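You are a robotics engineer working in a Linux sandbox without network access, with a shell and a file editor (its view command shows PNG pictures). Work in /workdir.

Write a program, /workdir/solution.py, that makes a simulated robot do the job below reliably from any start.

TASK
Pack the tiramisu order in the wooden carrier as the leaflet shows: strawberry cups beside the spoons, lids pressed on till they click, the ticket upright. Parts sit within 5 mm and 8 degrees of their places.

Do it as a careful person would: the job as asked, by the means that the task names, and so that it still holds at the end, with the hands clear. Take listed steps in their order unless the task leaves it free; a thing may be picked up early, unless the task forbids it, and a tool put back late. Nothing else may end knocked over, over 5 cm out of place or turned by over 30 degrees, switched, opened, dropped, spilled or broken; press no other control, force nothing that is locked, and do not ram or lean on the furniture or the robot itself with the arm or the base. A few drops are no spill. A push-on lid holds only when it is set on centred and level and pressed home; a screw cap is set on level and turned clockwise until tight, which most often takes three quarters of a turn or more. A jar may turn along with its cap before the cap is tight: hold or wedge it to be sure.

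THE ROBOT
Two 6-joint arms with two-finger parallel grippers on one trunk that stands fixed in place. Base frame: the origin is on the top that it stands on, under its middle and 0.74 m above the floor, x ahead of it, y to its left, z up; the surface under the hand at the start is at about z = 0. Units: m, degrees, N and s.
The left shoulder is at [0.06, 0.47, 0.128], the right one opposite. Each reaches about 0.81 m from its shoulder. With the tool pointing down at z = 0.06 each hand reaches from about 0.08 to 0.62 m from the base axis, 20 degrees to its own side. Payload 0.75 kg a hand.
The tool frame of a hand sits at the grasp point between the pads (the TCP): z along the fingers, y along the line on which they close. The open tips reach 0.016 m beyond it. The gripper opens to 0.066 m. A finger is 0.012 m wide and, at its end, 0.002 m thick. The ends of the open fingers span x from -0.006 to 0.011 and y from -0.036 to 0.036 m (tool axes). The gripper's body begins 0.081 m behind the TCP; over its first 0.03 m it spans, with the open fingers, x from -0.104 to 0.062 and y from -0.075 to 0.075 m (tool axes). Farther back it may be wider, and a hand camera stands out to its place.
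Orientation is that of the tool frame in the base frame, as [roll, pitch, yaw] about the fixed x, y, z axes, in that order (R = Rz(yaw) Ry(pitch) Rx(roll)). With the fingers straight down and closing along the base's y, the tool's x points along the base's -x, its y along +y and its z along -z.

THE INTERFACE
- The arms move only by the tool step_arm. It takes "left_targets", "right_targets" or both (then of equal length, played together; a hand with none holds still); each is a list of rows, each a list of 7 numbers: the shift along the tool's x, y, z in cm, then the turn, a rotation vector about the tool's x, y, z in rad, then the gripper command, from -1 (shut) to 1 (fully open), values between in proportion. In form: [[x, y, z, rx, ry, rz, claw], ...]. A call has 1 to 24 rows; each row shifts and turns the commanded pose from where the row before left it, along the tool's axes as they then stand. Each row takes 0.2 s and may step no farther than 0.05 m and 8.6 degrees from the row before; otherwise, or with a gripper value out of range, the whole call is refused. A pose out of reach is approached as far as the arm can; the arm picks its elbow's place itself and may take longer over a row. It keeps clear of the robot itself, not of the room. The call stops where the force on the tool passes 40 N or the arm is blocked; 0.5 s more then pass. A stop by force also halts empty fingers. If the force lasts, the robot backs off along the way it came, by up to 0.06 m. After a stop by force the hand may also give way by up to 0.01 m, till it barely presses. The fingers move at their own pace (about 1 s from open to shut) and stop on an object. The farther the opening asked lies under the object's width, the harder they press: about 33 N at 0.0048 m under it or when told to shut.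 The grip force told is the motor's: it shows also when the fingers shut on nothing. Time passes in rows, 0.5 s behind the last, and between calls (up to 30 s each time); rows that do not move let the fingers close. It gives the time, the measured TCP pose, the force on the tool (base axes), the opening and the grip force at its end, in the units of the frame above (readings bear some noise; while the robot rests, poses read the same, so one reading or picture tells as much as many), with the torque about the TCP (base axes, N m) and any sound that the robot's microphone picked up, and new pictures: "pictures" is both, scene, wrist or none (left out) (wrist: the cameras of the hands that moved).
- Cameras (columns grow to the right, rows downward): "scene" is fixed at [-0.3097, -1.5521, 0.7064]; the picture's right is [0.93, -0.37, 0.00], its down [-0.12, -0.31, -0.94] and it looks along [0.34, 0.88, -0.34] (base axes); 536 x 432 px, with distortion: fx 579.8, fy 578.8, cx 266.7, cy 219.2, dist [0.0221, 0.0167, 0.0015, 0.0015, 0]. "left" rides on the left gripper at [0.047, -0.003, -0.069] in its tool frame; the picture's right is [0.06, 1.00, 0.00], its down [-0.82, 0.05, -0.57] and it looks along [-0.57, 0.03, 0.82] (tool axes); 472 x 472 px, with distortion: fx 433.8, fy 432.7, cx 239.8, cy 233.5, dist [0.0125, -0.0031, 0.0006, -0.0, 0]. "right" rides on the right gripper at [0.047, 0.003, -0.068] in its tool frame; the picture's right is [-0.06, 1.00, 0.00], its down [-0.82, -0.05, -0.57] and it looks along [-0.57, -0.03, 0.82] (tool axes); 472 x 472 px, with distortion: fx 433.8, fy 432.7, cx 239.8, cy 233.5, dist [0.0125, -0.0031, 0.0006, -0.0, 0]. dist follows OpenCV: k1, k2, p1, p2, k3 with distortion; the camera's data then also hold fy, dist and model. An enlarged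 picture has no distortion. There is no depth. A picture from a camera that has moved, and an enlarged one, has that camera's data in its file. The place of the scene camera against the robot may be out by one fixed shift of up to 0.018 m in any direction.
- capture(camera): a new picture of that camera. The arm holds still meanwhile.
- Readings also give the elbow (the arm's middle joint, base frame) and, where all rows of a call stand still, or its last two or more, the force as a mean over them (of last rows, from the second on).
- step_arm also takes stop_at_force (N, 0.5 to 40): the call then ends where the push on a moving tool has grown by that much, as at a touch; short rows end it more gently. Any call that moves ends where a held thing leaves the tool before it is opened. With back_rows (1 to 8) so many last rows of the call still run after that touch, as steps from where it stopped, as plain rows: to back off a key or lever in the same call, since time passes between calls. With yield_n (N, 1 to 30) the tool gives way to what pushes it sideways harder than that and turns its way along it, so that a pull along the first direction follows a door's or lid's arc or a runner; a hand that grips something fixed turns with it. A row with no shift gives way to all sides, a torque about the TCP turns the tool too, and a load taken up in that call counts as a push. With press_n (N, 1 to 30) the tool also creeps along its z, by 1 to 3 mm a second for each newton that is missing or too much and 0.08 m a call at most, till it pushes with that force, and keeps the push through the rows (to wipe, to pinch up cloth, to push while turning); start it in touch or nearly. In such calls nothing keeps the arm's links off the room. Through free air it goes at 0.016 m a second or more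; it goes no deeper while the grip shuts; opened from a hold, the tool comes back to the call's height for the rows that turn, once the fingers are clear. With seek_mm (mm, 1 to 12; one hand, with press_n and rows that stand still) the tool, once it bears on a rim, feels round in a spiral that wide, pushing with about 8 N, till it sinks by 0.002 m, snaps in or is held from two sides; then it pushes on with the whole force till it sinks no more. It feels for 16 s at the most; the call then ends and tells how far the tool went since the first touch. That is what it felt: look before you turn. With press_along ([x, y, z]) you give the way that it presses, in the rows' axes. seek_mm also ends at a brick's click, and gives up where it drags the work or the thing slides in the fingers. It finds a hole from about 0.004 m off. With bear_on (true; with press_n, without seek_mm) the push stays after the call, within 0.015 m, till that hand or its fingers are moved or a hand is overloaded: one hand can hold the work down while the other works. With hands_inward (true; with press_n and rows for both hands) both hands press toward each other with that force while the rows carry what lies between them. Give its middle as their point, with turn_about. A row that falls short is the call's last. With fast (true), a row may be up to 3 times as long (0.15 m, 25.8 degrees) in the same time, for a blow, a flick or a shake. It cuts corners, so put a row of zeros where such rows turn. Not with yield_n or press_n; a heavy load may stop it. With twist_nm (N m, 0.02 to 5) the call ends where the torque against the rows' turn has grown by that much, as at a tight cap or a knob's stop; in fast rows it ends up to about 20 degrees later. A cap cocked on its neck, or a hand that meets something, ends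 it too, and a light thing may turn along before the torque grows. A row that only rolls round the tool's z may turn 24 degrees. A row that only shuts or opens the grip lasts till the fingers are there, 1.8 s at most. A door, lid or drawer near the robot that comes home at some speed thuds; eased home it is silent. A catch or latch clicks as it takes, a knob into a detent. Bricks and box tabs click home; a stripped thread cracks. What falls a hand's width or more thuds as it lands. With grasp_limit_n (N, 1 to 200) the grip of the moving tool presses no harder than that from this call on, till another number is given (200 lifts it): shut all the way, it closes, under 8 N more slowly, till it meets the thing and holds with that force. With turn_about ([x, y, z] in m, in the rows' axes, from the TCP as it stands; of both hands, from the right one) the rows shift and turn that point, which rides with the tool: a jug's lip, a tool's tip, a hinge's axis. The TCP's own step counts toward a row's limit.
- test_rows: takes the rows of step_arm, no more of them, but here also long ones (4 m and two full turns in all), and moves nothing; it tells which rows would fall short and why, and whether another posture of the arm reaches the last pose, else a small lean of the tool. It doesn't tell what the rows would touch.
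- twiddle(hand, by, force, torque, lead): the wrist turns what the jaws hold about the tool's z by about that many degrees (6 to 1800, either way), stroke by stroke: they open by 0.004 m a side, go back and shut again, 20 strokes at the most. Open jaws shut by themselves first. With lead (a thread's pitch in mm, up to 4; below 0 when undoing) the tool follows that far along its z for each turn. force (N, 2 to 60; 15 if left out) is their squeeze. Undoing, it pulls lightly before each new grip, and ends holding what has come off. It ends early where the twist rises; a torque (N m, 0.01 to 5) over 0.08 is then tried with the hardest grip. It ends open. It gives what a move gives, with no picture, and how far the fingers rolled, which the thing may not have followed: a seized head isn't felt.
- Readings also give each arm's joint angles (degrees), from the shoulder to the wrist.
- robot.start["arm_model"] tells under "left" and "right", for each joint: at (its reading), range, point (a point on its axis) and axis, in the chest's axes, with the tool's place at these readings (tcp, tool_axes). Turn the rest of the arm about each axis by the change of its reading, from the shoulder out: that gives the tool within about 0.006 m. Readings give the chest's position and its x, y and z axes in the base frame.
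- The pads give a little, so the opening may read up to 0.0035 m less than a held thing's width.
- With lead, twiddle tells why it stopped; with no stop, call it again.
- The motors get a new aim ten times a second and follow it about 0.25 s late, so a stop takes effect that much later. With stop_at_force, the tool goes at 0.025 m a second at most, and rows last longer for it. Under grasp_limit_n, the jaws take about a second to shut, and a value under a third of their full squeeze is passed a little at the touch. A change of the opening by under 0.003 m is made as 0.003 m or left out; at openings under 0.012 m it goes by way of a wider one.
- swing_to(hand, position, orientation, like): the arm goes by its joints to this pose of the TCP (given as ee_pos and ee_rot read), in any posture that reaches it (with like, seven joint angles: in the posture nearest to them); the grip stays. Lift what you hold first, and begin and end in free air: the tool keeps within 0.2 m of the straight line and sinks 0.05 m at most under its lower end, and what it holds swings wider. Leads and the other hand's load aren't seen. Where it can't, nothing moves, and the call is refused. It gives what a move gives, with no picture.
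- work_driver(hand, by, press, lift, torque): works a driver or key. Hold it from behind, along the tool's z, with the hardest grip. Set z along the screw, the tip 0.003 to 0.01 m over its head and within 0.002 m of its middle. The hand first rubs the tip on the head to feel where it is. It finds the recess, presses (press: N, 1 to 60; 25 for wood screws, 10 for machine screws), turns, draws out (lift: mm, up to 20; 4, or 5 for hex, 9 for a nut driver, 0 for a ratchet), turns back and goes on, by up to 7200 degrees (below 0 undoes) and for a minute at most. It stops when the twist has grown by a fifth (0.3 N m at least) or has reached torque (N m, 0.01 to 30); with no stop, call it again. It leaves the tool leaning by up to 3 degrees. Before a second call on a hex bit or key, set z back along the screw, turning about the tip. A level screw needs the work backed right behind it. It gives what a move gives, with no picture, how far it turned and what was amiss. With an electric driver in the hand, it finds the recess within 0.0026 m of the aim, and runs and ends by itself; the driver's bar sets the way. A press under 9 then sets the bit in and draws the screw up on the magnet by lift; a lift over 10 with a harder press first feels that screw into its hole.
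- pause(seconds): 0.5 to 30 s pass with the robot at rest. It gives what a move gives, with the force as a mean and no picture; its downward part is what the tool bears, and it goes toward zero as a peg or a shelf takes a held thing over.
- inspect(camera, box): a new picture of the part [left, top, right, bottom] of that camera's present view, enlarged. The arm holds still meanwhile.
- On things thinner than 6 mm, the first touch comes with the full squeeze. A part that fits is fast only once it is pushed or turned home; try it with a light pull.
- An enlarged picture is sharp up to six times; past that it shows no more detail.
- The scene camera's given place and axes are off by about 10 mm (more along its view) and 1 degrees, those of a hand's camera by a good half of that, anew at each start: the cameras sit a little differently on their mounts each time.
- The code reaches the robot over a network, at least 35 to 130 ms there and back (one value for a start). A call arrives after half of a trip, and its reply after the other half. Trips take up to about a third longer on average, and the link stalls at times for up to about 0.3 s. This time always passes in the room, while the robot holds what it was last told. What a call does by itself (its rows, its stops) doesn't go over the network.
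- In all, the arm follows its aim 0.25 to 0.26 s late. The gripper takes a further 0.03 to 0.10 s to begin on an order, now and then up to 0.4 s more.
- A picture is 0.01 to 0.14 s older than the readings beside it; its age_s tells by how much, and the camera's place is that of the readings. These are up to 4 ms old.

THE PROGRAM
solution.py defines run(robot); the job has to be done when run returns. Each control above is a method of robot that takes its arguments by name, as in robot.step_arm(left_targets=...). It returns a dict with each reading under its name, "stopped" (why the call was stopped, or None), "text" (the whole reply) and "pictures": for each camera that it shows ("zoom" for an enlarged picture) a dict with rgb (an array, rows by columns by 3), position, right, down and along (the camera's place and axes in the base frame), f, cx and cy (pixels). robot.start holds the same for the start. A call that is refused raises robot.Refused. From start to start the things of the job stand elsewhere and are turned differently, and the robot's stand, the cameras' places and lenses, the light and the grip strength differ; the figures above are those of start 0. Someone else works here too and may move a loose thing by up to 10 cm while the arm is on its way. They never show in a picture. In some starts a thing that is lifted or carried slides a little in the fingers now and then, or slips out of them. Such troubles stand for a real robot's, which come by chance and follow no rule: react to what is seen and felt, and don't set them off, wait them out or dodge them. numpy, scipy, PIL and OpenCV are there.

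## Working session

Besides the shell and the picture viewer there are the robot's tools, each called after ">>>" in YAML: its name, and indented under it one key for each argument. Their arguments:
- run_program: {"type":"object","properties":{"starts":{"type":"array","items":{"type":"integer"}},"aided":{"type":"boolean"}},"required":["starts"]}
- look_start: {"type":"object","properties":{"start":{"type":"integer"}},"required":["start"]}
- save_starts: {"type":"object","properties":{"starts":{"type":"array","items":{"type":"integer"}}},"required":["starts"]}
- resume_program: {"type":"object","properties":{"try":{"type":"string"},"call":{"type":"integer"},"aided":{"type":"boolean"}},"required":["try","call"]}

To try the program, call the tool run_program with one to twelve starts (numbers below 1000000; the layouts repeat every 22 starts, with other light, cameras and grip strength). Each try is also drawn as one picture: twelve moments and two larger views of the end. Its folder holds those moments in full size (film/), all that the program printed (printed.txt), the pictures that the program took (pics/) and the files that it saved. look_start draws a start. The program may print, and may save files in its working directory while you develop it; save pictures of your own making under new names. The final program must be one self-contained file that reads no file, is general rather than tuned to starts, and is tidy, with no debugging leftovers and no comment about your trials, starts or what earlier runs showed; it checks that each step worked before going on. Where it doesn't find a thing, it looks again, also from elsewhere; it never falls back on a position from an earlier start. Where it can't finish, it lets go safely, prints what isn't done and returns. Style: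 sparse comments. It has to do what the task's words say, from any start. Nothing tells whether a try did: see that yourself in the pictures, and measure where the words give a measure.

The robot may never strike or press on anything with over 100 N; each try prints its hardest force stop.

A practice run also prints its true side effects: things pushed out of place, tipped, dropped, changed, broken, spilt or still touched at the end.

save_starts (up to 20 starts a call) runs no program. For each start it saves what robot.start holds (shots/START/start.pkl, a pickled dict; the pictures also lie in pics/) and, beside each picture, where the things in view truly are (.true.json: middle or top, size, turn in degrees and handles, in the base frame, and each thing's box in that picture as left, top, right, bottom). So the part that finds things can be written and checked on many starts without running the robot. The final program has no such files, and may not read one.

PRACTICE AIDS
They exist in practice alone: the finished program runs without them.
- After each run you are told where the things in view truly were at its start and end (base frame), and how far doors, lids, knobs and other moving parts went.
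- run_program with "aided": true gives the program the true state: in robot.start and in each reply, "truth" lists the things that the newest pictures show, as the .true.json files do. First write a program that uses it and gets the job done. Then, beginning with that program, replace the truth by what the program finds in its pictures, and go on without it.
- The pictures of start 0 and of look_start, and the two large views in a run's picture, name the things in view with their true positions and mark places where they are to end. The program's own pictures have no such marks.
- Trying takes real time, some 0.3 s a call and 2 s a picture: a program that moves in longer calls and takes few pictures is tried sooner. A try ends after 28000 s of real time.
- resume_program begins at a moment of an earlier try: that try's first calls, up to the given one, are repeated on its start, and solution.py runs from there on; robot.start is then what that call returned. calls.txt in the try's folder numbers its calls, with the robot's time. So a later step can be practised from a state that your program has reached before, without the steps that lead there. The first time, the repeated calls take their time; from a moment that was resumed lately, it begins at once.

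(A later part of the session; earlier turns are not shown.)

```bash
cd /workdir && cat src/a_math.py src/b_shapes.py src/b_things.py
```

```text
"""Packs the tiramisu order: ice pack, pot holder, cups, lids, spoons, ticket.

Known shapes are fitted to the hand cameras' pictures; the same fits calibrate the arms.
"""
import copy
import itertools

import cv2
import numpy as np
from scipy.spatial.transform import Rotation

MM = 1e-3
DEG = np.pi / 180
UP = np.array([0.0, 0.0, 1.0])
HANDS = ("left", "right")


class Trouble(Exception):
    """A step can't be done."""


class Blocked(Trouble):
    """An arm has no way to a pose."""


class Lost(Trouble):
    """A thing isn't seen anywhere."""


class Slipped(Trouble):
    """A held thing has left the fingers."""


# ---------------------------------------------------------------- geometry

def skew(v):
    return np.array([[0, -v[2], v[1]], [v[2], 0, -v[0]], [-v[1], v[0], 0]])


def rot(v):
    angle = np.linalg.norm(v)
    if angle < 1e-12:
        return np.eye(3)
    k = skew(np.asarray(v) / angle)
    return np.eye(3) + np.sin(angle) * k + (1 - np.cos(angle)) * k @ k


def about(axis, angle):
    """Rotations about a coordinate axis, one for each angle."""
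    R = np.zeros(np.shape(angle) + (3, 3))
    i, j = (axis + 1) % 3, (axis + 2) % 3
    R[..., axis, axis] = 1
    R[..., i, i] = R[..., j, j] = np.cos(angle)
    R[..., j, i], R[..., i, j] = np.sin(angle), -np.sin(angle)
    return R


def rotvec(R):
    axis = np.array([R[2, 1] - R[1, 2], R[0, 2] - R[2, 0], R[1, 0] - R[0, 1]]) / 2
    sine, cosine = np.linalg.norm(axis), (np.trace(R) - 1) / 2
    if cosine < -0.9:
        return Rotation.from_matrix(R).as_rotvec()
    return axis * (np.arctan2(sine, cosine) / sine if sine > 1e-12 else 1)


def pose(p=(0, 0, 0), R=None):
    T = np.zeros(np.shape(p)[:-1] + (4, 4)) + np.eye(4)
    T[..., :3, 3] = p
    if R is not None:
        T[..., :3, :3] = R
    return T


def inv(T):
    return pose(-T[:3, :3].T @ T[:3, 3], T[:3, :3].T)


def seen_from(T, cov):
    """The covariance of a twist, in the frame that lies at T in the twist's own."""
    A = adjoint(inv(T))
    return A @ cov @ A.T


def flat(x, y, yaw=0.0, z=0.0):
    return pose((x, y, z), rot(UP * yaw))


def yaw_of(T):
    return np.arctan2(T[1, 0], T[0, 0])


def apart(A, B):
    return np.linalg.norm((A - B)[:2, 3])


def twist(x):
    return pose(x[:3], rot(x[3:]))


def untwist(T):
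    return np.r_[T[:3, 3], rotvec(T[:3, :3])]


def adjoint(T):
    A = np.zeros((6, 6))
    A[:3, :3] = A[3:, 3:] = T[:3, :3]
    A[:3, 3:] = skew(T[:3, 3]) @ T[:3, :3]
    return A


def carry(T, points):
    return np.asarray(points) @ T[:3, :3].T + T[:3, 3]


def blend(A, B, shares):
    """Poses on the straight way from A to B."""
    turn = rotvec(A[:3, :3].T @ B[:3, :3])
    return np.array([pose(A[:3, 3] + (B[:3, 3] - A[:3, 3]) * s, A[:3, :3] @ rot(turn * s)) for s in shares])


def downward(p, heading, tilt=0.0):
    """The tool at p with its camera looking along the heading; tilt swings the fingers that way."""
    return pose(p, about(2, heading) @ about(1, np.pi - tilt))


def shifted(T, by):
    return pose(by) @ T


def raised(T, height):
    return shifted(T, UP * height)


def unit(v):
    return v / np.maximum(np.linalg.norm(v, axis=-1, keepdims=True), 1e-12)


def spread(*sigmas):
    """Covariance of a twist from three shifts in mm and three turns in degrees."""
    return np.diag((np.array(sigmas, float) * np.repeat([MM, DEG], 3)) ** 2)

# ---------------------------------------------------------------- shapes

RIM, SLOT, CREASE = 0, 1, 2
FINE = 3
TIP = 16.0 * MM


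def box(x0, x1, y0, y1, z0, z1):
    return np.array([[x0, y0, z0], [x1, y1, z1]]) * MM


def hides(solids, eye, points, margin=0.0, beyond=False):
    """Which sight lines from the eye to the points, or on beyond them, pass through any of the boxes."""
    ray = np.ascontiguousarray((points - eye).T)
    t = (np.array(solids) + [[-margin], [margin]] - eye)[..., None] / np.where(np.abs(ray) < 1e-9, 1e-9, ray)
    enter, leave = t.min(1).max(1), t.max(1).min(1)
    return ((enter < leave) & (leave > 0) & (beyond | (enter < 1))).any(0)


def circle(radius, z, count, centre=(0, 0)):
    angle = np.arange(count) * 2 * np.pi / count
    radial = np.c_[np.cos(angle), np.sin(angle), np.zeros(count)]
    return np.r_[centre, z] + radius * radial, radial, np.cross(UP, radial)


class Blocks:
    """A thing made of boxes, with slots and round holes in their tops."""

    def __init__(self, tint, solids, slots=(), holes=(), pitch=4 * MM):
        self.tint, self.solids, self.rows = tint, solids, []
        for solid in solids:
            for axis, side in itertools.product(range(3), (0, 1)):
                if axis == 2 or solid[1, 2] - solid[0, 2] > 4 * MM:  # the walls of a sheet blur with its top
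                    self.add_face(solid, axis, side, pitch, CREASE, 1)
        for slot in slots:
            self.add_face(slot, 2, 1, pitch / 2, SLOT, -1)
        for x, y, radius, z in holes:
            points, radial, along = circle(radius, z, 56, (x, y))
            self.add(points, along, -radial, UP, RIM)
        self.points, self.along, self.out, self.face, self.kind = map(np.concatenate, zip(*self.rows))

    def add(self, points, along, out, face, kind):
        vectors = [np.broadcast_to(v, points.shape) for v in (along, out, face)]
        self.rows.append((points, *vectors, np.full(len(points), kind)))

    def add_face(self, solid, axis, side, pitch, kind, sense):
        axes = np.eye(3)
        face = axes[axis] * (2 * side - 1)
        for across, end in itertools.product(set(range(3)) - {axis}, (0, 1)):
            run = 3 - axis - across
            length = solid[1, run] - solid[0, run]
            count = max(1, int(length / pitch))
            points = np.zeros((count, 3))
            points[:, axis], points[:, across] = solid[side, axis], solid[end, across]
            points[:, run] = solid[0, run] + (np.arange(count) + 0.5) / count * length
            out = axes[across] * (2 * end - 1) * sense
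            if kind != SLOT:
                points = points[~self.holds(points + (out - face) * 0.3 * MM)
                                & ~self.holds(points + (face - out) * 0.3 * MM)]
            self.add(points, axes[run], out, face, kind)

    def holds(self, points):
        return np.any([((points > s[0]) & (points < s[1])).all(1) for s in self.solids], axis=0)

    def edges(self, eye):
        sight = unit(eye - self.points)
        brink = (sight * self.out).sum(1) < 0.02
        keep = ((sight * self.face).sum(1) > 0.02) & ~hides(self.solids, eye, self.points, -0.2 * MM)
        outside = self.points + (self.out + self.face) * MM
        backed = hides(self.solids, eye, outside, beyond=True)
        kind = np.where((self.kind == CREASE) & brink & ~backed, RIM, self.kind)
        keep &= np.where(kind == CREASE, self.face[:, 2] > 0.5, brink | (kind == SLOT))
        return self.points[keep], self.along[keep], self.out[keep], kind[keep]


class Hull:
    """A convex thing, known by its outline."""

    def __init__(self, tint, corners):
        self.tint, self.corners, self.middle = tint, corners, corners.mean(0)

    def edges(self, eye):
        ahead = unit(self.middle - eye)
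        across = unit(np.cross(ahead, [0.6, 0.7, 0.1]))
        rays = self.corners - eye
        image = rays @ np.c_[across, np.cross(ahead, across)] / np.maximum(rays @ ahead, 1e-3)[:, None]
        ring = cv2.convexHull(image.astype(np.float32), returnPoints=False).ravel()
        ring = np.r_[ring, ring[0]]
        length = np.r_[0, np.cumsum(np.linalg.norm(np.diff(image[ring], axis=0), axis=1))]
        at = np.interp((np.arange(96) + 0.5) / 96 * length[-1], length, np.arange(len(ring)))
        first, second = self.corners[ring[at.astype(int)]], self.corners[ring[at.astype(int) + 1]]
        points, along = first + (second - first) * (at % 1)[:, None], unit(second - first)
        out = unit(np.cross(along, points - eye))
        out *= np.sign((out * (points - self.middle)).sum(1))[:, None]
        return points, along, out, np.full(len(points), RIM)


class Dessert:
    """What shows of a dessert in its clear cup: its top through the mouth, and two layers of cream."""

    TOP, MOUTH = (24, 54.7), (24.65, 61)
    CREAM = (((21.45, 15.2), (22.3, 27.1)), ((23.1, 39), (23.8, 49)))

    def __init__(self, tint):
        self.tint = tint

    def edges(self, eye):
        rows = []
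        for (radius, z), (other_radius, other_z) in np.array([(self.TOP, self.MOUTH), (self.MOUTH, self.TOP)]) * MM:
            points, radial, along = circle(radius, z, 72)
            through = eye + (points - eye) * (other_z - eye[2]) / (z - eye[2])
            keep = np.hypot(*through[:, :2].T) < other_radius
            rows.append((points[keep], along[keep], radial[keep], np.full(keep.sum(), RIM)))
        for layer in np.array(self.CREAM) * MM:
            low, high = (circle(*ring, 40)[0] for ring in layer)
            _, radial, along = circle(1, 0, 40)
            slope = unit(high - low)
            facing = (unit(eye - low) * np.cross(along, slope)).sum(1)
            keep = facing > max(0.3, 1.5 * np.linalg.norm(eye - low[0]))
            for points, way in (low, -1), (high, 1):
                rows.append((points[keep], along[keep], way * slope[keep], np.full(keep.sum(), SLOT)))
            for i in np.flatnonzero(facing * np.roll(facing, 1) < 0) if keep.any() else ():
                share = facing[i] / (facing[i] - facing[i - 1])
                a, b = (ring[i] + (ring[i - 1] - ring[i]) * share for ring in (low, high))
                rows.append((np.linspace(a, b, 7)[1:-1], [slope[i]] * 5, [radial[i]] * 5, [SLOT] * 5))
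        return map(np.concatenate, zip(*rows))


def turned(profile):
    """Points on a body of revolution, from (radius, height) in mm."""
    return np.vstack([circle(radius * MM, z * MM, 48)[0] for radius, z in profile])


def rounded(size, radius):
    """Points on a box with round edges that stands on the origin."""
    ball = unit(np.array([p for p in itertools.product(range(-3, 4), repeat=3) if max(map(abs, p)) == 3], float))
    inner = np.array(size) / 2 - radius
    corners = [ball[(ball * s >= 0).all(1)] * radius + inner * s for s in itertools.product((-1, 1), repeat=3)]
    return (np.vstack(corners) + UP * size[2] / 2) * MM


class Plate:
    """A flat thing, thin along x, from its half width at some heights in mm."""

    def __init__(self, tint, profile, thickness):
        self.tint = tint
        half, z = np.array(profile).T * MM
        ring = np.c_[np.zeros(2 * len(z)), np.r_[half, -half[::-1]], np.r_[z, z[::-1]]]
        length = np.r_[0, np.cumsum(np.linalg.norm(np.diff(ring, axis=0), axis=1))]
        ring = np.array([np.interp(np.linspace(0, length[-1], 120), length, c) for c in ring.T]).T
        middle, along = (ring[1:] + ring[:-1]) / 2, unit(np.diff(ring, axis=0))
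        self.face = np.repeat([[1.0, 0, 0], [-1.0, 0, 0]], len(middle), axis=0)
        self.points = np.tile(middle, (2, 1)) + self.face * thickness * MM / 2
        self.along = np.tile(along, (2, 1))
        self.side = np.cross(self.along, [1, 0, 0])

    def edges(self, eye):
        sight = eye - self.points
        face, side = (sight * self.face).sum(1) > 0, (sight * self.side).sum(1) > 0
        keep = face != side
        return (self.points[keep], self.along[keep], (self.face + self.side)[keep], np.full(keep.sum(), RIM))


def finger(width, side):
    """Corners of a finger as its camera sees it, in the tool's frame: seven of its blade, four of its slide."""
    corners = np.array([[7.6, 1.5, 0], [7.6, 0, 0], [-2.4, 0, 0], [15.3, 19.7, -40], [-22.2, 5.5, -55], [19, 25, -55],
                        [19, 5.5, -55], [20.3, 5, -55], [20.3, 40, -55], [-22, 5.5, -55], [-22, 40, -55]]) * MM
    return (corners + [0, width / 2, TIP]) * [1, side, 1]


class Fingers:
    tint = "dark"

    def __init__(self, width):
        rows = []
        for side in (-1, 1):
            c = finger(width, side)
            for a, b, count, out in ((0, 3, 30, (1, side, 1)), (0, 1, 1, (1, 0, 1)),
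                                     (1, 2, 8, (0, -side, 1)), (2, 4, 30, (-1, -side, 0))):
                share = (np.arange(count)[:, None] + 0.7) / (count + 0.4)
                points = c[a] + (c[b] - c[a]) * share
                rows.append((points, np.tile(unit(c[b] - c[a]), (count, 1)), np.tile(out, (count, 1))))
        self.points, self.along, self.out = map(np.concatenate, zip(*rows))

    def edges(self, eye):
        return self.points, self.along, self.out, np.full(len(self.points), RIM)

# ---------------------------------------------------------------- the parts
# Each part's frame lies under its middle. The carrier's x points to the spoons, its y to the ticket.

class Kind:
    def __init__(self, name, shape, solids, height, turns, round_=False):
        self.name, self.shape, self.solids, self.round = name, shape, solids, round_
        self.height = height * MM  # where its footprint shows best
        self.turns = turns  # how many yaws its footprint allows


def carrier_shape():
    solids = [box(-100, 100, -95, 95, 0, 5), box(100, 120, -80, 80, 0, 40), box(-40, 40, 95, 109, 0, 40)]
    for s in (-1, 1):
        solids += [np.sort(part * [s, s, 1], axis=0) for part in (
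            box(94, 100, -95, 95, 0, 40), box(-100, 100, 89, 95, 0, 40), box(86.2, 94, -89, 89, 5, 31),
            box(-60, 60, 19.5, 22.5, 5, 13), box(77, 80, -14, 14, 5, 13))]
    slots = [box(108, 112.3, y - 9.8, y + 9.8, 0, 40) for y in SPOON_SLOTS]
    return Blocks("wood", solids, slots + [box(-31.5, 31.5, 100.3, 103.7, 0, 40)])


def spoon_profile():
    end = [(8.5 * np.sin(a), 8.5 - 8.5 * np.cos(a)) for a in np.linspace(0, np.pi / 2, 9)]
    half = end + [(8.5 - 2.75 * np.exp(-((z - 47) / 18) ** 2), z) for z in range(11, 47, 4)]
    return half + [(width, 94 - z) for width, z in half[::-1]]


def cup(name, tint):
    return Kind(name, Dessert(tint), [box(-25.5, 25.5, -25.5, 25.5, 0, 60)], 56, 1, True)


FLOOR, LEDGE, LID_SEAT, SPOON_FLOOR, TICKET_FLOOR = np.array([5, 31, 53, 8, 20]) * MM
SPOON_SLOTS = (-60, -20, 20, 60)
RACK_SLOTS = (-5.5, 34.5, 74.5, 114.5)
RACK_TICKET, RACK_FLOOR, RACK_TOP = -85.5, 6 * MM, 30 * MM
HOLES = tuple(itertools.product((42, -42), (48, -48)))
CARRIER = Kind("carrier", carrier_shape(), carrier_shape().solids, 25, 4)
ICE = Kind("ice pack", Hull("blue", rounded((150, 36, 24), 5)), [box(-75, 75, -18, 18, 0, 24)], 14, 1)
CARD = [box(-92.4, 92.4, -87.4, 87.4, 0, 3), box(-45, 45, -2, 2, 3, 58)]
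HOLDER = Kind("pot holder", Blocks("card", CARD, holes=[np.array([x, y, 24.5, 3]) * MM for x, y in HOLES]), CARD, 2, 2)
STRAWBERRY, COFFEE = cup("strawberry cup", "red"), cup("coffee cup", "cocoa")
LID = Kind("lid", Hull("white", turned([(27.8, 0), (28.1, 2), (28.1, 9), (25.8, 14), (23, 16.3)])),
           [box(-28, 28, -28, 28, 0, 16.5)], 9, 1, True)
SPOON = Kind("spoon", Plate("wood", spoon_profile(), 2), [box(-1, 1, -8.5, 8.5, 0, 94)], 47, 1)
TICKET = Kind("ticket", Hull("yellow", rounded((60, 1.5, 85), 0)), [box(-30, 30, -1, 1, 0, 85)], 55, 1)
RACK = Kind("rack", Blocks("card", [box(-16, 16, -135, 135, 0, 30)]), [box(-16, 16, -135, 135, 0, 30)], 20, 1)
LEAFLET = Kind("leaflet", Hull("white", np.zeros((1, 3))), [box(0, 200, -212, 212, 0, 300)], 0, 1)
FLAT = (SPOON, TICKET)
ORDER = [ICE, HOLDER] + [STRAWBERRY] * 2 + [COFFEE] * 2 + [LID] * 4 + [SPOON] * 4 + [TICKET]
```

```bash
cd /workdir && cat src/c_vision.py src/d_arm.py
```

```text
# ---------------------------------------------------------------- pictures

# hue (degrees) and least saturation in the plane of log(R/G), log(G/B)
TINTS = {"wood": (10, 30, 0.24), "card": (29, 50, 0.3), "yellow": (-8, 15, 0.65), "blue": (-150, -85, 0.4),
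         "red": (70, 115, 0.7), "cocoa": (44, 62, 0.33), "wood or card": (10, 50, 0.24)}


def ramp(x, at, width):
    return np.clip((x - at) / width + 0.5, 0, 1)


class View:
    """One picture of a hand camera, with the arm's readings at that moment."""

    def __init__(self, picture, arm):
        self.picture, self.arm, self.q, self.width = picture, arm, arm.q.copy(), arm.width
        self.rgb = cv2.GaussianBlur(picture["rgb"].astype(np.float32), (0, 0), 0.7)
        self.size = np.array(self.rgb.shape[1::-1])
        self.f = np.array([picture["f"], picture.get("fy", picture["f"])])
        self.c = np.array([picture["cx"], picture["cy"]])
        self.dist = np.array(picture.get("dist", np.zeros(5)), float)
        self.develop()

    def develop(self):
        self.maps = {}
        self.cover(self.arm.mount)
        logs = np.log(cv2.GaussianBlur(self.rgb, (0, 0), 0.8) + 3)
        chroma = logs[..., :2] - logs[..., 1:]
        self.level = logs.mean(2)
        self.grey = self.arm.grey
        if self.grey is None:
            self.grey = np.zeros(2)
            for radius in (0.25, 0.12, 0.06):
                dull = self.free & (np.abs(chroma - self.grey).max(2) < radius) & (self.level > 3.6)
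                if dull.mean() > 0.05:
                    self.grey = np.median(chroma[dull], axis=0)
        a, b = np.moveaxis(chroma - self.grey, 2, 0)
        self.hue, self.saturation, self.warmth = np.arctan2(a, b) / DEG, np.hypot(a, b), a + b
        self.table = min(np.percentile(self.level[self.free], 35), self.arm.table + 0.15)

    @property
    def camera(self):
        return self.arm.tool(self.q) @ self.arm.mount

    def moved(self, q):
        """The same field of view, from another posture."""
        view = copy.copy(self)
        view.q = q
        return view

    def cover(self, mount):
        """Marks the pixels that no finger hides."""
        hidden = np.zeros(self.rgb.shape[:2], np.uint8)
        for side in (-1, 1):
            corners = self.project(carry(inv(mount), finger(self.width, side)), lens=False)
            for part in np.split(corners.round().astype(np.int32), [7]):
                cv2.fillConvexPoly(hidden, cv2.convexHull(part), 1)
        self.free = cv2.dilate(hidden, np.ones((9, 9), np.uint8)) == 0
        self.free[:2] = self.free[-2:] = self.free[:, :3] = self.free[:, -2:] = False

    def project(self, points, lens=True):
        xy = points[:, :2] / np.maximum(points[:, 2:], 0.005)
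        if lens:
            k1, k2, p1, p2 = self.dist[:4]
            x, y = np.clip(xy, -1, 1).T
            r2 = x * x + y * y
            bend = k1 * r2 + k2 * r2 * r2
            xy = xy + np.c_[x * bend + 2 * p1 * x * y + p2 * (r2 + 2 * x * x),
                            y * bend + 2 * p2 * x * y + p1 * (r2 + 2 * y * y)]
        return xy * self.f + self.c

    def shows(self, uv):
        inside = ((uv >= 0) & (uv <= self.size - 1)).all(1)
        u, v = np.clip(uv, 0, self.size - 1).round().astype(int).T
        return inside & self.free[v, u]

    def map(self, tint):
        """How much each pixel looks like that material, 0 to 1."""
        if tint not in self.maps:
            if tint == "white":
                bright = self.level + 2.5 * np.clip(self.warmth, 0, 0.2)  # what lies in shade looks warmer
                m = ramp(bright, self.table + 0.36, 0.4) * ramp(-self.saturation, -0.23, 0.1)
            elif tint == "dark":
                low, high = np.percentile(self.level, (10, 50))
                m = ramp(-self.level, -(low + high) / 2, high - low)
            else:
                low, high, least = TINTS[tint]
                m = (ramp(self.hue, low, 4) * ramp(-self.hue, -high, 4)
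                     * ramp(self.saturation, least, least * 0.8))
            self.maps[tint] = m.astype(np.float32)
        return self.maps[tint]


def sample(image, uv):
    uv = uv.astype(np.float32)
    return cv2.remap(image, uv[..., 0], uv[..., 1], cv2.INTER_LINEAR, borderMode=cv2.BORDER_REPLICATE)


def profiles(image, uv, normal, steps):
    along = np.c_[-normal[:, 1], normal[:, 0]]
    line = uv[:, None] + steps[None, :, None] * normal[:, None]
    return sum(sample(image, line + k * along[:, None]) for k in (-1.5, 0, 1.5)) / 3


def peak(score, steps):
    rows = np.arange(len(score))
    best = score.argmax(1)
    at = np.clip(best, 1, score.shape[1] - 2)
    left, top, right = score[rows, at - 1], score[rows, at], score[rows, at + 1]
    nudge = np.clip(0.5 * (left - right) / np.minimum(left - 2 * top + right, -1e-6), -1, 1)
    return steps[at] + nudge * (steps[1] - steps[0]), np.where(best == at, top, 0)


def find_edges(view, tint, uv, normal, kind, reach):
    """Offset of the edge along each normal, and how far to trust it."""
    offset, weight = np.zeros(len(uv)), np.zeros(len(uv))
    if reach > FINE:
        steps = np.arange(-reach - 4, reach + 4.5)
        near = 1 - 0.3 * (steps[4:-4] / reach) ** 2
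        for which, image, gain in ((RIM, view.map(tint), 1.0), (SLOT, view.level, 1.5)):
            rows = kind == which
            if rows.any():
                line = profiles(image, uv[rows], normal[rows], steps)
                fall = sum(line[:, 4 - k:-4 - k] - line[:, 4 + k:len(steps) - 4 + k] for k in (1, 2, 3, 4))
                offset[rows], strength = peak(fall * gain / 4 * near, steps[4:-4])
                weight[rows] = ramp(strength, 0.4, 0.4)
    else:
        steps = np.arange(-reach - 1.5, reach + 1.6, 0.5)
        line = profiles(view.rgb, uv, normal, steps)
        change = line[:, :-4] - line[:, 4:]
        grey = change.mean(2)
        score = np.sqrt(grey ** 2 + 2 * ((change - grey[..., None]) ** 2).mean(2))
        score = np.where((kind == SLOT)[:, None], grey, score)
        offset, strength = peak(score, steps[2:-2])
        weight = ramp(strength, 8, 10) * np.where(kind == CREASE, 0.3, 1)
    return offset, weight * view.shows(uv + normal * offset[:, None])


class Fit:
    """A shape's pose in the camera's frame, from its edges and a guess with covariance."""

    def __init__(self, view, shape, guess, cov, behind=()):
        self.view, self.shape, self.behind = view, shape, behind
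        self.guess, self.prior, self.M = guess, np.linalg.inv(cov), guess
        self.info, self.support, self.edged, self.count = np.zeros((6, 6)), 0.0, 0.0, 0

    def foresee(self):
        """The covariance that the edges in view would leave."""
        points, uv, normal, kind = self.outline()
        self.solve(points, uv, normal, np.where(kind == CREASE, 0.3, 1), 0.7, rounds=1)
        return self.cov

    def settle(self, reach):
        """Moves the shape onto edges that lie within so many pixels."""
        view, shape = self.view, self.shape
        if reach > 12:
            self.slide(reach)
        for step in (24, 18, 12, 12, 8, 5, 5, FINE, 2, 2):
            if step <= max(reach, FINE):
                points, uv, normal, kind = self.outline()
                if len(points) < 8:
                    return self
                offset, weight = find_edges(view, shape.tint, uv, normal, kind, step)
                self.solve(points, uv + normal * offset[:, None], normal, weight, max(0.7, step / 3))
        sure = kind != CREASE
        miss = np.abs(((view.project(carry(self.M, points)) - uv) * normal).sum(1) - offset)
        good = (weight > 0.25) & (miss < 1.3) & sure
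        inner = sample(view.map(shape.tint), np.array([uv - 3 * normal, uv - 8 * normal])).max(0)
        self.count = int((good & ((inner > 0.3) | (kind != RIM))).sum())
        self.support, self.edged = np.array([self.count, good.sum()]) / max(sure.sum(), 8)
        return self

    def outline(self):
        eye = inv(self.M)[:3, 3]
        points, along, out, kind = self.shape.edges(eye)
        here = carry(self.M, points)
        uv = self.view.project(here)
        tangent = unit(self.view.project(carry(self.M, points + along * 1e-4)) - uv)
        normal = np.c_[-tangent[:, 1], tangent[:, 0]]
        outward = self.view.project(carry(self.M, points + out * 1e-4)) - uv
        normal *= np.where((normal * outward).sum(1) < 0, -1, 1)[:, None]
        keep = (here[:, 2] > 0.02) & self.view.shows(uv)
        for solids, M, alike in self.behind:  # no edge shows against a thing that looks alike
            back = inv(M)
            keep &= ~hides(solids, back[:3, 3], carry(back, here), alike * 4 * MM, alike)
        return points[keep], uv[keep], normal[keep], kind[keep]

    def slide(self, reach):
        """Shifts the whole outline to where the colours suit it best."""
        points, uv, normal, kind = self.outline()
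        rim = kind == RIM
        if rim.sum() < 8:
            return
        points, uv, normal = points[rim], uv[rim], normal[rim]
        image = np.where(self.view.free, self.view.map(self.shape.tint), np.nan)
        grid = np.arange(-reach, reach + 1, 3.0)
        shifts = np.stack(np.meshgrid(grid, grid), -1).reshape(-1, 1, 2)
        score = sum(np.nan_to_num(sample(image, uv + shifts - k * normal)
                                  - sample(image, uv + shifts + k * normal)).mean(1) for k in (3, 8))
        best = shifts[np.argmax(score - 0.15 * (shifts[:, 0] ** 2).sum(1) / reach ** 2), 0]
        self.solve(points, uv + best, normal, np.full(len(uv), 0.3), 30)

    def solve(self, points, target, normal, weight, scale, rounds=4):
        for _ in range(rounds):
            here = carry(self.M, points)
            miss = ((self.view.project(here) - target) * normal).sum(1)
            slope = normal * self.view.f / here[:, 2:]
            slope = np.c_[slope, -(slope * here[:, :2]).sum(1) / here[:, 2]] @ self.M[:3, :3]
            J = np.c_[slope, np.cross(points, slope)]
            # neighbouring samples share their errors
            w = weight / (1 + (miss / scale) ** 2) ** 2 / (4 * min(scale, 2) ** 2)
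            self.info = J.T @ (J * w[:, None])
            pull = J.T @ (w * miss) + self.prior @ untwist(inv(self.guess) @ self.M)
            self.M = self.M @ twist(-np.linalg.solve(self.info + self.prior, pull))

    @property
    def cov(self):
        return np.linalg.inv(self.info + self.prior)

    @property
    def good(self):
        return self.support > 0.4 and self.support + self.edged > 1.2 and self.count >= 20

    @property
    def T(self):
        """Where the shape is as the camera's arm reckons."""
        return self.view.camera @ self.M


# ---------------------------------------------------------------- arms

JOINTS = [0, 1, 3, 4, 5, 6]
OPEN = 66 * MM
STIFFNESS = np.array([43, 265, 227, 10, 37, 10])  # of the joints, N m / rad
# joint offsets, shift of the arm's base, length and turn of the hand
ERROR_SIZES = np.r_[np.array([1.3, 0.7, 0.7, 3, 2.5, 2.5]) * DEG, [1.5 * MM] * 4, [0.4 * DEG] * 3]
# how far the reckoned pose of a hand may be off, as its calibration goes on
UNTRIED, TRIED, CALIBRATED = (spread(*[shift] * 3, *[turn] * 3) for shift, turn in ((10, 3), (3, 0.8), (1.2, 0.3)))


def camera_pose(picture):
    axes = np.array([picture["right"], picture["down"], picture["along"]]).T
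    return pose(picture["position"], Rotation.from_matrix(axes).as_matrix())


class Arm:
    """Kinematics, calibration and motion of one arm. Angles q are those that the motors read."""

    def __init__(self, robot, hand):
        self.robot, self.hand, start = robot, hand, robot.start
        model = start["arm_model"][hand]
        chest = np.array([0, 0, start["chest position"][2]]).round(3)
        points, axes = (np.array(model[key])[JOINTS] for key in ("point", "axis"))
        self.shoulder = points[1] + chest
        self.upper, self.fore, self.palm = np.linalg.norm(
            [points[2] - points[1], points[4] - points[2], model["tcp"] - points[4]], axis=1)
        at = self.solve(pose(model["tcp"] + chest, np.array(model["tool_axes"]).T))
        signs = np.sign((axes * self.frames(at)[1]).sum(1))
        room = (np.array(model["range"]) - np.array(model["at"])[:, None])[JOINTS] * DEG
        self.limits = np.sort(at[:, None] + signs[:, None] * room)
        self.errors = np.zeros(len(ERROR_SIZES))
        self.doubt = UNTRIED
        self.droop = np.zeros(6)
        self.claw, self.partner, self.clicked = 1.0, None, False
        self.load, self.hold, self.grip, self.loose = None, None, None, None
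        self.grey, self.table = None, np.inf
        self.failures = []
        self.read(start)
        self.command = self.q + self.lags(self.q)[0]
        self.mount = inv(self.chain(self.q)) @ camera_pose(start["pictures"][hand])

    def read(self, reply):
        turn = Rotation.from_euler("xyz", reply[self.hand + "_ee_rot"], degrees=True)
        self.q = self.solve(pose(reply[self.hand + "_ee_pos"], turn.as_matrix()))
        self.width = reply[self.hand + "_width"]
        self.clicked |= any(sound in str(reply.get("heard")) for sound in ("snap", "click"))

    def frames(self, q):
        """Tool pose, joint axes, elbow and wrist."""
        waist = about(2, q[..., 0])
        fore = waist @ about(1, q[..., 1] + q[..., 2])
        rolled = fore @ about(0, q[..., 3])
        hand = rolled @ about(1, q[..., 4]) @ about(0, q[..., 5])
        elbow = self.shoulder + self.upper * (waist @ about(1, q[..., 1]))[..., 0]
        wrist = elbow + self.fore * fore[..., 0]
        axes = [waist[..., 2], waist[..., 1], waist[..., 1], fore[..., 0], rolled[..., 1], hand[..., 0]]
        tool = pose(wrist + self.palm * hand[..., 0], hand @ about(1, np.pi / 2))
        return tool, np.stack(axes, -2), elbow, wrist

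    def chain(self, q):
        return self.frames(q)[0]

    def solve(self, T):
        """Joint angles for a pose; the elbow is straight where it is out of reach."""
        x, y, z = np.moveaxis(T[..., :3, 3] - self.palm * T[..., :3, 2] - self.shoulder, -1, 0)
        cosine = (x * x + y * y + z * z - self.upper ** 2 - self.fore ** 2) / (2 * self.upper * self.fore)
        waist, elbow = np.arctan2(y, x), np.arccos(np.clip(cosine, -1, 1))
        shoulder = -np.arctan2(z, np.hypot(x, y)) - np.arctan2(
            self.fore * np.sin(elbow), self.upper + self.fore * np.cos(elbow))
        N = about(1, -shoulder - elbow) @ about(2, -waist) @ T[..., :3, :3] @ about(1, -np.pi / 2)
        return np.stack([waist, shoulder, elbow, np.arctan2(N[..., 1, 0], -N[..., 2, 0]),
                         np.arccos(np.clip(N[..., 0, 0], -1, 1)), np.arctan2(N[..., 0, 1], N[..., 0, 2])], -1)

    def ends(self):
        return pose(self.errors[6:9]), twist(np.r_[0, 0, self.errors[9:]])

    def tool(self, q=None):
        """Where the tool truly is."""
        base, hand = self.ends()
        return base @ self.chain((self.q if q is None else q) + self.errors[:6]) @ hand

    def angles(self, T):
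        base, hand = self.ends()
        return self.solve(inv(base) @ T @ inv(hand)) - self.errors[:6]

    def strain(self, q):
        """0 for an easy posture, 1 and more at a limit or a singularity."""
        room = np.minimum(q - self.limits[:, 0], self.limits[:, 1] - q).min(-1) / DEG
        elbow, roll, pitch = np.moveaxis(q[..., 2:5], -1, 0) / DEG
        return np.max([(16 - room) / 12, (50 - elbow) / 34, (40 - pitch) / 25, (np.abs(roll) - 70) / 60,
                       0 * room], axis=0)

    def shyness(self, q):
        """A cost for postures like those in which the present step has failed."""
        return sum(np.exp(-((q - failure) ** 2).sum(-1) / (25 * DEG) ** 2) for failure in self.failures)

    def send(self, commands, **options):
        """Plays joint commands as rows. Returns the last reply and whether all rows ran."""
        rows, previous = [], self.command
        for command in commands:
            step = untwist(inv(self.chain(previous)) @ self.chain(command))
            parts = int(max(np.linalg.norm(step[:3]) / 0.046, np.linalg.norm(step[3:]) / (8 * DEG))) + 1
            for q in np.linspace(previous, command, parts + 1)[1:]:
                step = untwist(inv(self.chain(previous)) @ self.chain(q))
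                rows.append([*map(float, step[:3] * 100), *map(float, step[3:]), float(self.claw)])
                previous = q
        for first in range(0, len(rows), 24):
            try:
                reply = self.robot.step_arm(**{self.hand + "_targets": rows[first:first + 24]}, **options)
            except self.robot.Refused as refusal:
                raise Trouble(f"a move of the {self.hand} arm was refused") from refusal
            self.read(reply)
            self.partner.read(reply)
            whole = not reply["stopped"] and not any("out of reach" in key for key in reply)
            if not whole:
                previous, self.droop = self.q, np.zeros(6)
                break
        self.command = previous
        if self.load and (self.width < self.hold.width / 4 or "left the tool" in str(reply["stopped"])):
            raise Slipped(f"the {self.load.kind.name} slipped out of the fingers")
        return reply, whole

    def paced(self, path, pace):
        """Rows' worth of a joint path, eased at both ends."""
        poses = self.chain(path)
        shift = np.linalg.norm(np.diff(poses[:, :3, 3], axis=0), axis=1)
        turn = Rotation.from_matrix(poses[:-1, :3, :3].transpose(0, 2, 1) @ poses[1:, :3, :3]).magnitude()
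        done = np.r_[0, np.cumsum(np.maximum(shift / pace, turn / min(7 * DEG, 4 * pace)) + 1e-9)]
        for count in itertools.count(1):
            steps = np.minimum(np.minimum(np.arange(count) + 1, count - np.arange(count)) * 0.3, 1)
            if steps.sum() >= done[-1]:
                marks = np.cumsum(steps) / steps.sum() * done[-1]
                return np.array([np.interp(marks, done, joint) for joint in path.T]).T

    def lags(self, q):
        """How far the commands must lead the joints, against gravity and against friction."""
        inner, outer = (np.hypot(*(p - self.shoulder)[:2]) for p in self.frames(q)[2:])
        sag = np.array([0, -2.7 * outer, -1.1 * (outer - inner), 0, 0, 0])
        return sag * DEG, np.array([0.13, 2 * outer, 0.1 + 0.7 * abs(outer - inner), 0.07, 0.14, 0.11]) * DEG

    def follow(self, path, pace=0.04, **options):
        """Moves along a joint path, and learns what droop the model of the lags leaves."""
        before = mark = self.q
        lead, ways, commands = self.command - before, np.zeros(6), []
        for q in self.paced(np.vstack([before, path]), pace):
            going = np.abs(q - mark) > 0.05 * DEG
            ways, mark = np.where(going, np.sign(q - mark), ways), np.where(going, q, mark)
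            sag, friction = self.lags(q)
            commands.append(q + np.where(ways != 0, sag + self.droop + ways * friction, lead))
        reply, whole = self.send(commands + commands[-1:], **options)
        if whole:
            lag = self.command - self.q - sag
            moved = ways * (self.q - before) > 0.15 * DEG
            self.droop = np.where(moved, lag - ways * friction, np.clip(self.droop, lag - friction, lag + friction))
        return reply, whole

    def glide(self, goal, pace=0.02, **options):
        return self.follow(self.angles(blend(self.tool(), goal, np.linspace(0, 1, 7)[1:])), pace, **options)

    def fingers(self, width, **options):
        self.claw = 2 * min(width / OPEN, 1) - 1
        return self.send([self.command], **options)[0]

    def error(self, goal, point):
        T = self.tool()
        return np.r_[carry(goal, point) - carry(T, point), rotvec(goal[:3, :3] @ T[:3, :3].T)]

    def jacobian(self, point):
        T, axes, elbow, wrist = self.frames(self.q)
        levers = carry(T, point) - [self.shoulder, self.shoulder, elbow, wrist, wrist, wrist]
        return np.c_[np.cross(axes, levers), axes].T

    def correct(self, error, point):
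        weights = 1 / np.r_[0.3 * MM, 0.3 * MM, 0.6 * MM, [0.3 * DEG] * 3]
        J = self.jacobian(point) * weights[:, None]
        change = np.linalg.solve(J.T @ J + np.eye(6) / (1.5 * DEG) ** 2, J.T @ (error * weights))
        return self.follow([self.q + change], 0.02)

    def push(self, point):
        """The downward force at a point, but for a constant, from how far shoulder and elbow trail."""
        levers = -self.jacobian(point)[2, 1:3]
        return levers @ (self.droop * STIFFNESS)[1:3] / (levers @ levers)

    def descend(self, goal, point, gate, gauge):
        """Lowers a point that rides with the tool, plumb over its goal from the gate's height on.

        The gauge scales a sideways error so that 1 is just near enough. Returns how high over the goal
        the point ends: more than a little if something bears it.
        """
        error, patience = self.error(goal, point), 10
        pushes, free = [self.push(point)], self.droop
        for _ in range(45):
            height = -error[2]
            if height < 0.7 * MM:
                break
            room = height - gate - 4 * MM
            step = np.clip(room if height > gate else (gate - height) / 2, 2.5 * MM, 8 * MM)
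            off = np.linalg.norm(gauge @ error[:2]) > 1 or abs(error[3:]).max() > 0.8 * DEG
            if off and patience and height > gate + 1.5 * MM:
                step = min(room / 2, 8 * MM)
                patience -= step < 2.5 * MM
            error *= 0.9 if np.hypot(*error[:2]) > 2 * MM else 0.7 if height > gate else 0.4
            step = min(step, height + 0.3 * MM)
            error[2] = -step
            whole = self.correct(error, point)[1]
            error = self.error(goal, point)
            load = self.push(point) - np.median(pushes)
            stalled = height + error[2] < step / 2 and len(pushes) > 2
            delicate = self.load and -error[2] < gate + 3 * MM
            if not whole or load > (4.5 if stalled else 8) * (1 if delicate else 1.7):
                break
            if load < 1.5 or len(pushes) < 3:
                pushes.append(self.push(point))
                free = self.droop if -error[2] > gate + 2 * MM else free
        self.droop = free
        return -error[2]

    def relax(self):
        """Stops pushing on whatever the tool bears on."""
        self.send([self.q + self.lags(self.q)[0] + self.droop])

    def press(self, point):
        """Presses a point that rides with the tool straight down, harder and harder, until it clicks."""
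        rest, give = self.command, -self.jacobian(point)[2] / STIFFNESS
        for force in range(6, 46, 3):
            if self.clicked:
                break
            reply, whole = self.send([rest + give * force] * 2)
            if not whole:
                return
            if np.linalg.norm(reply[self.hand + "_wrist_force"]) > 35:
                break
        self.send([rest])
```

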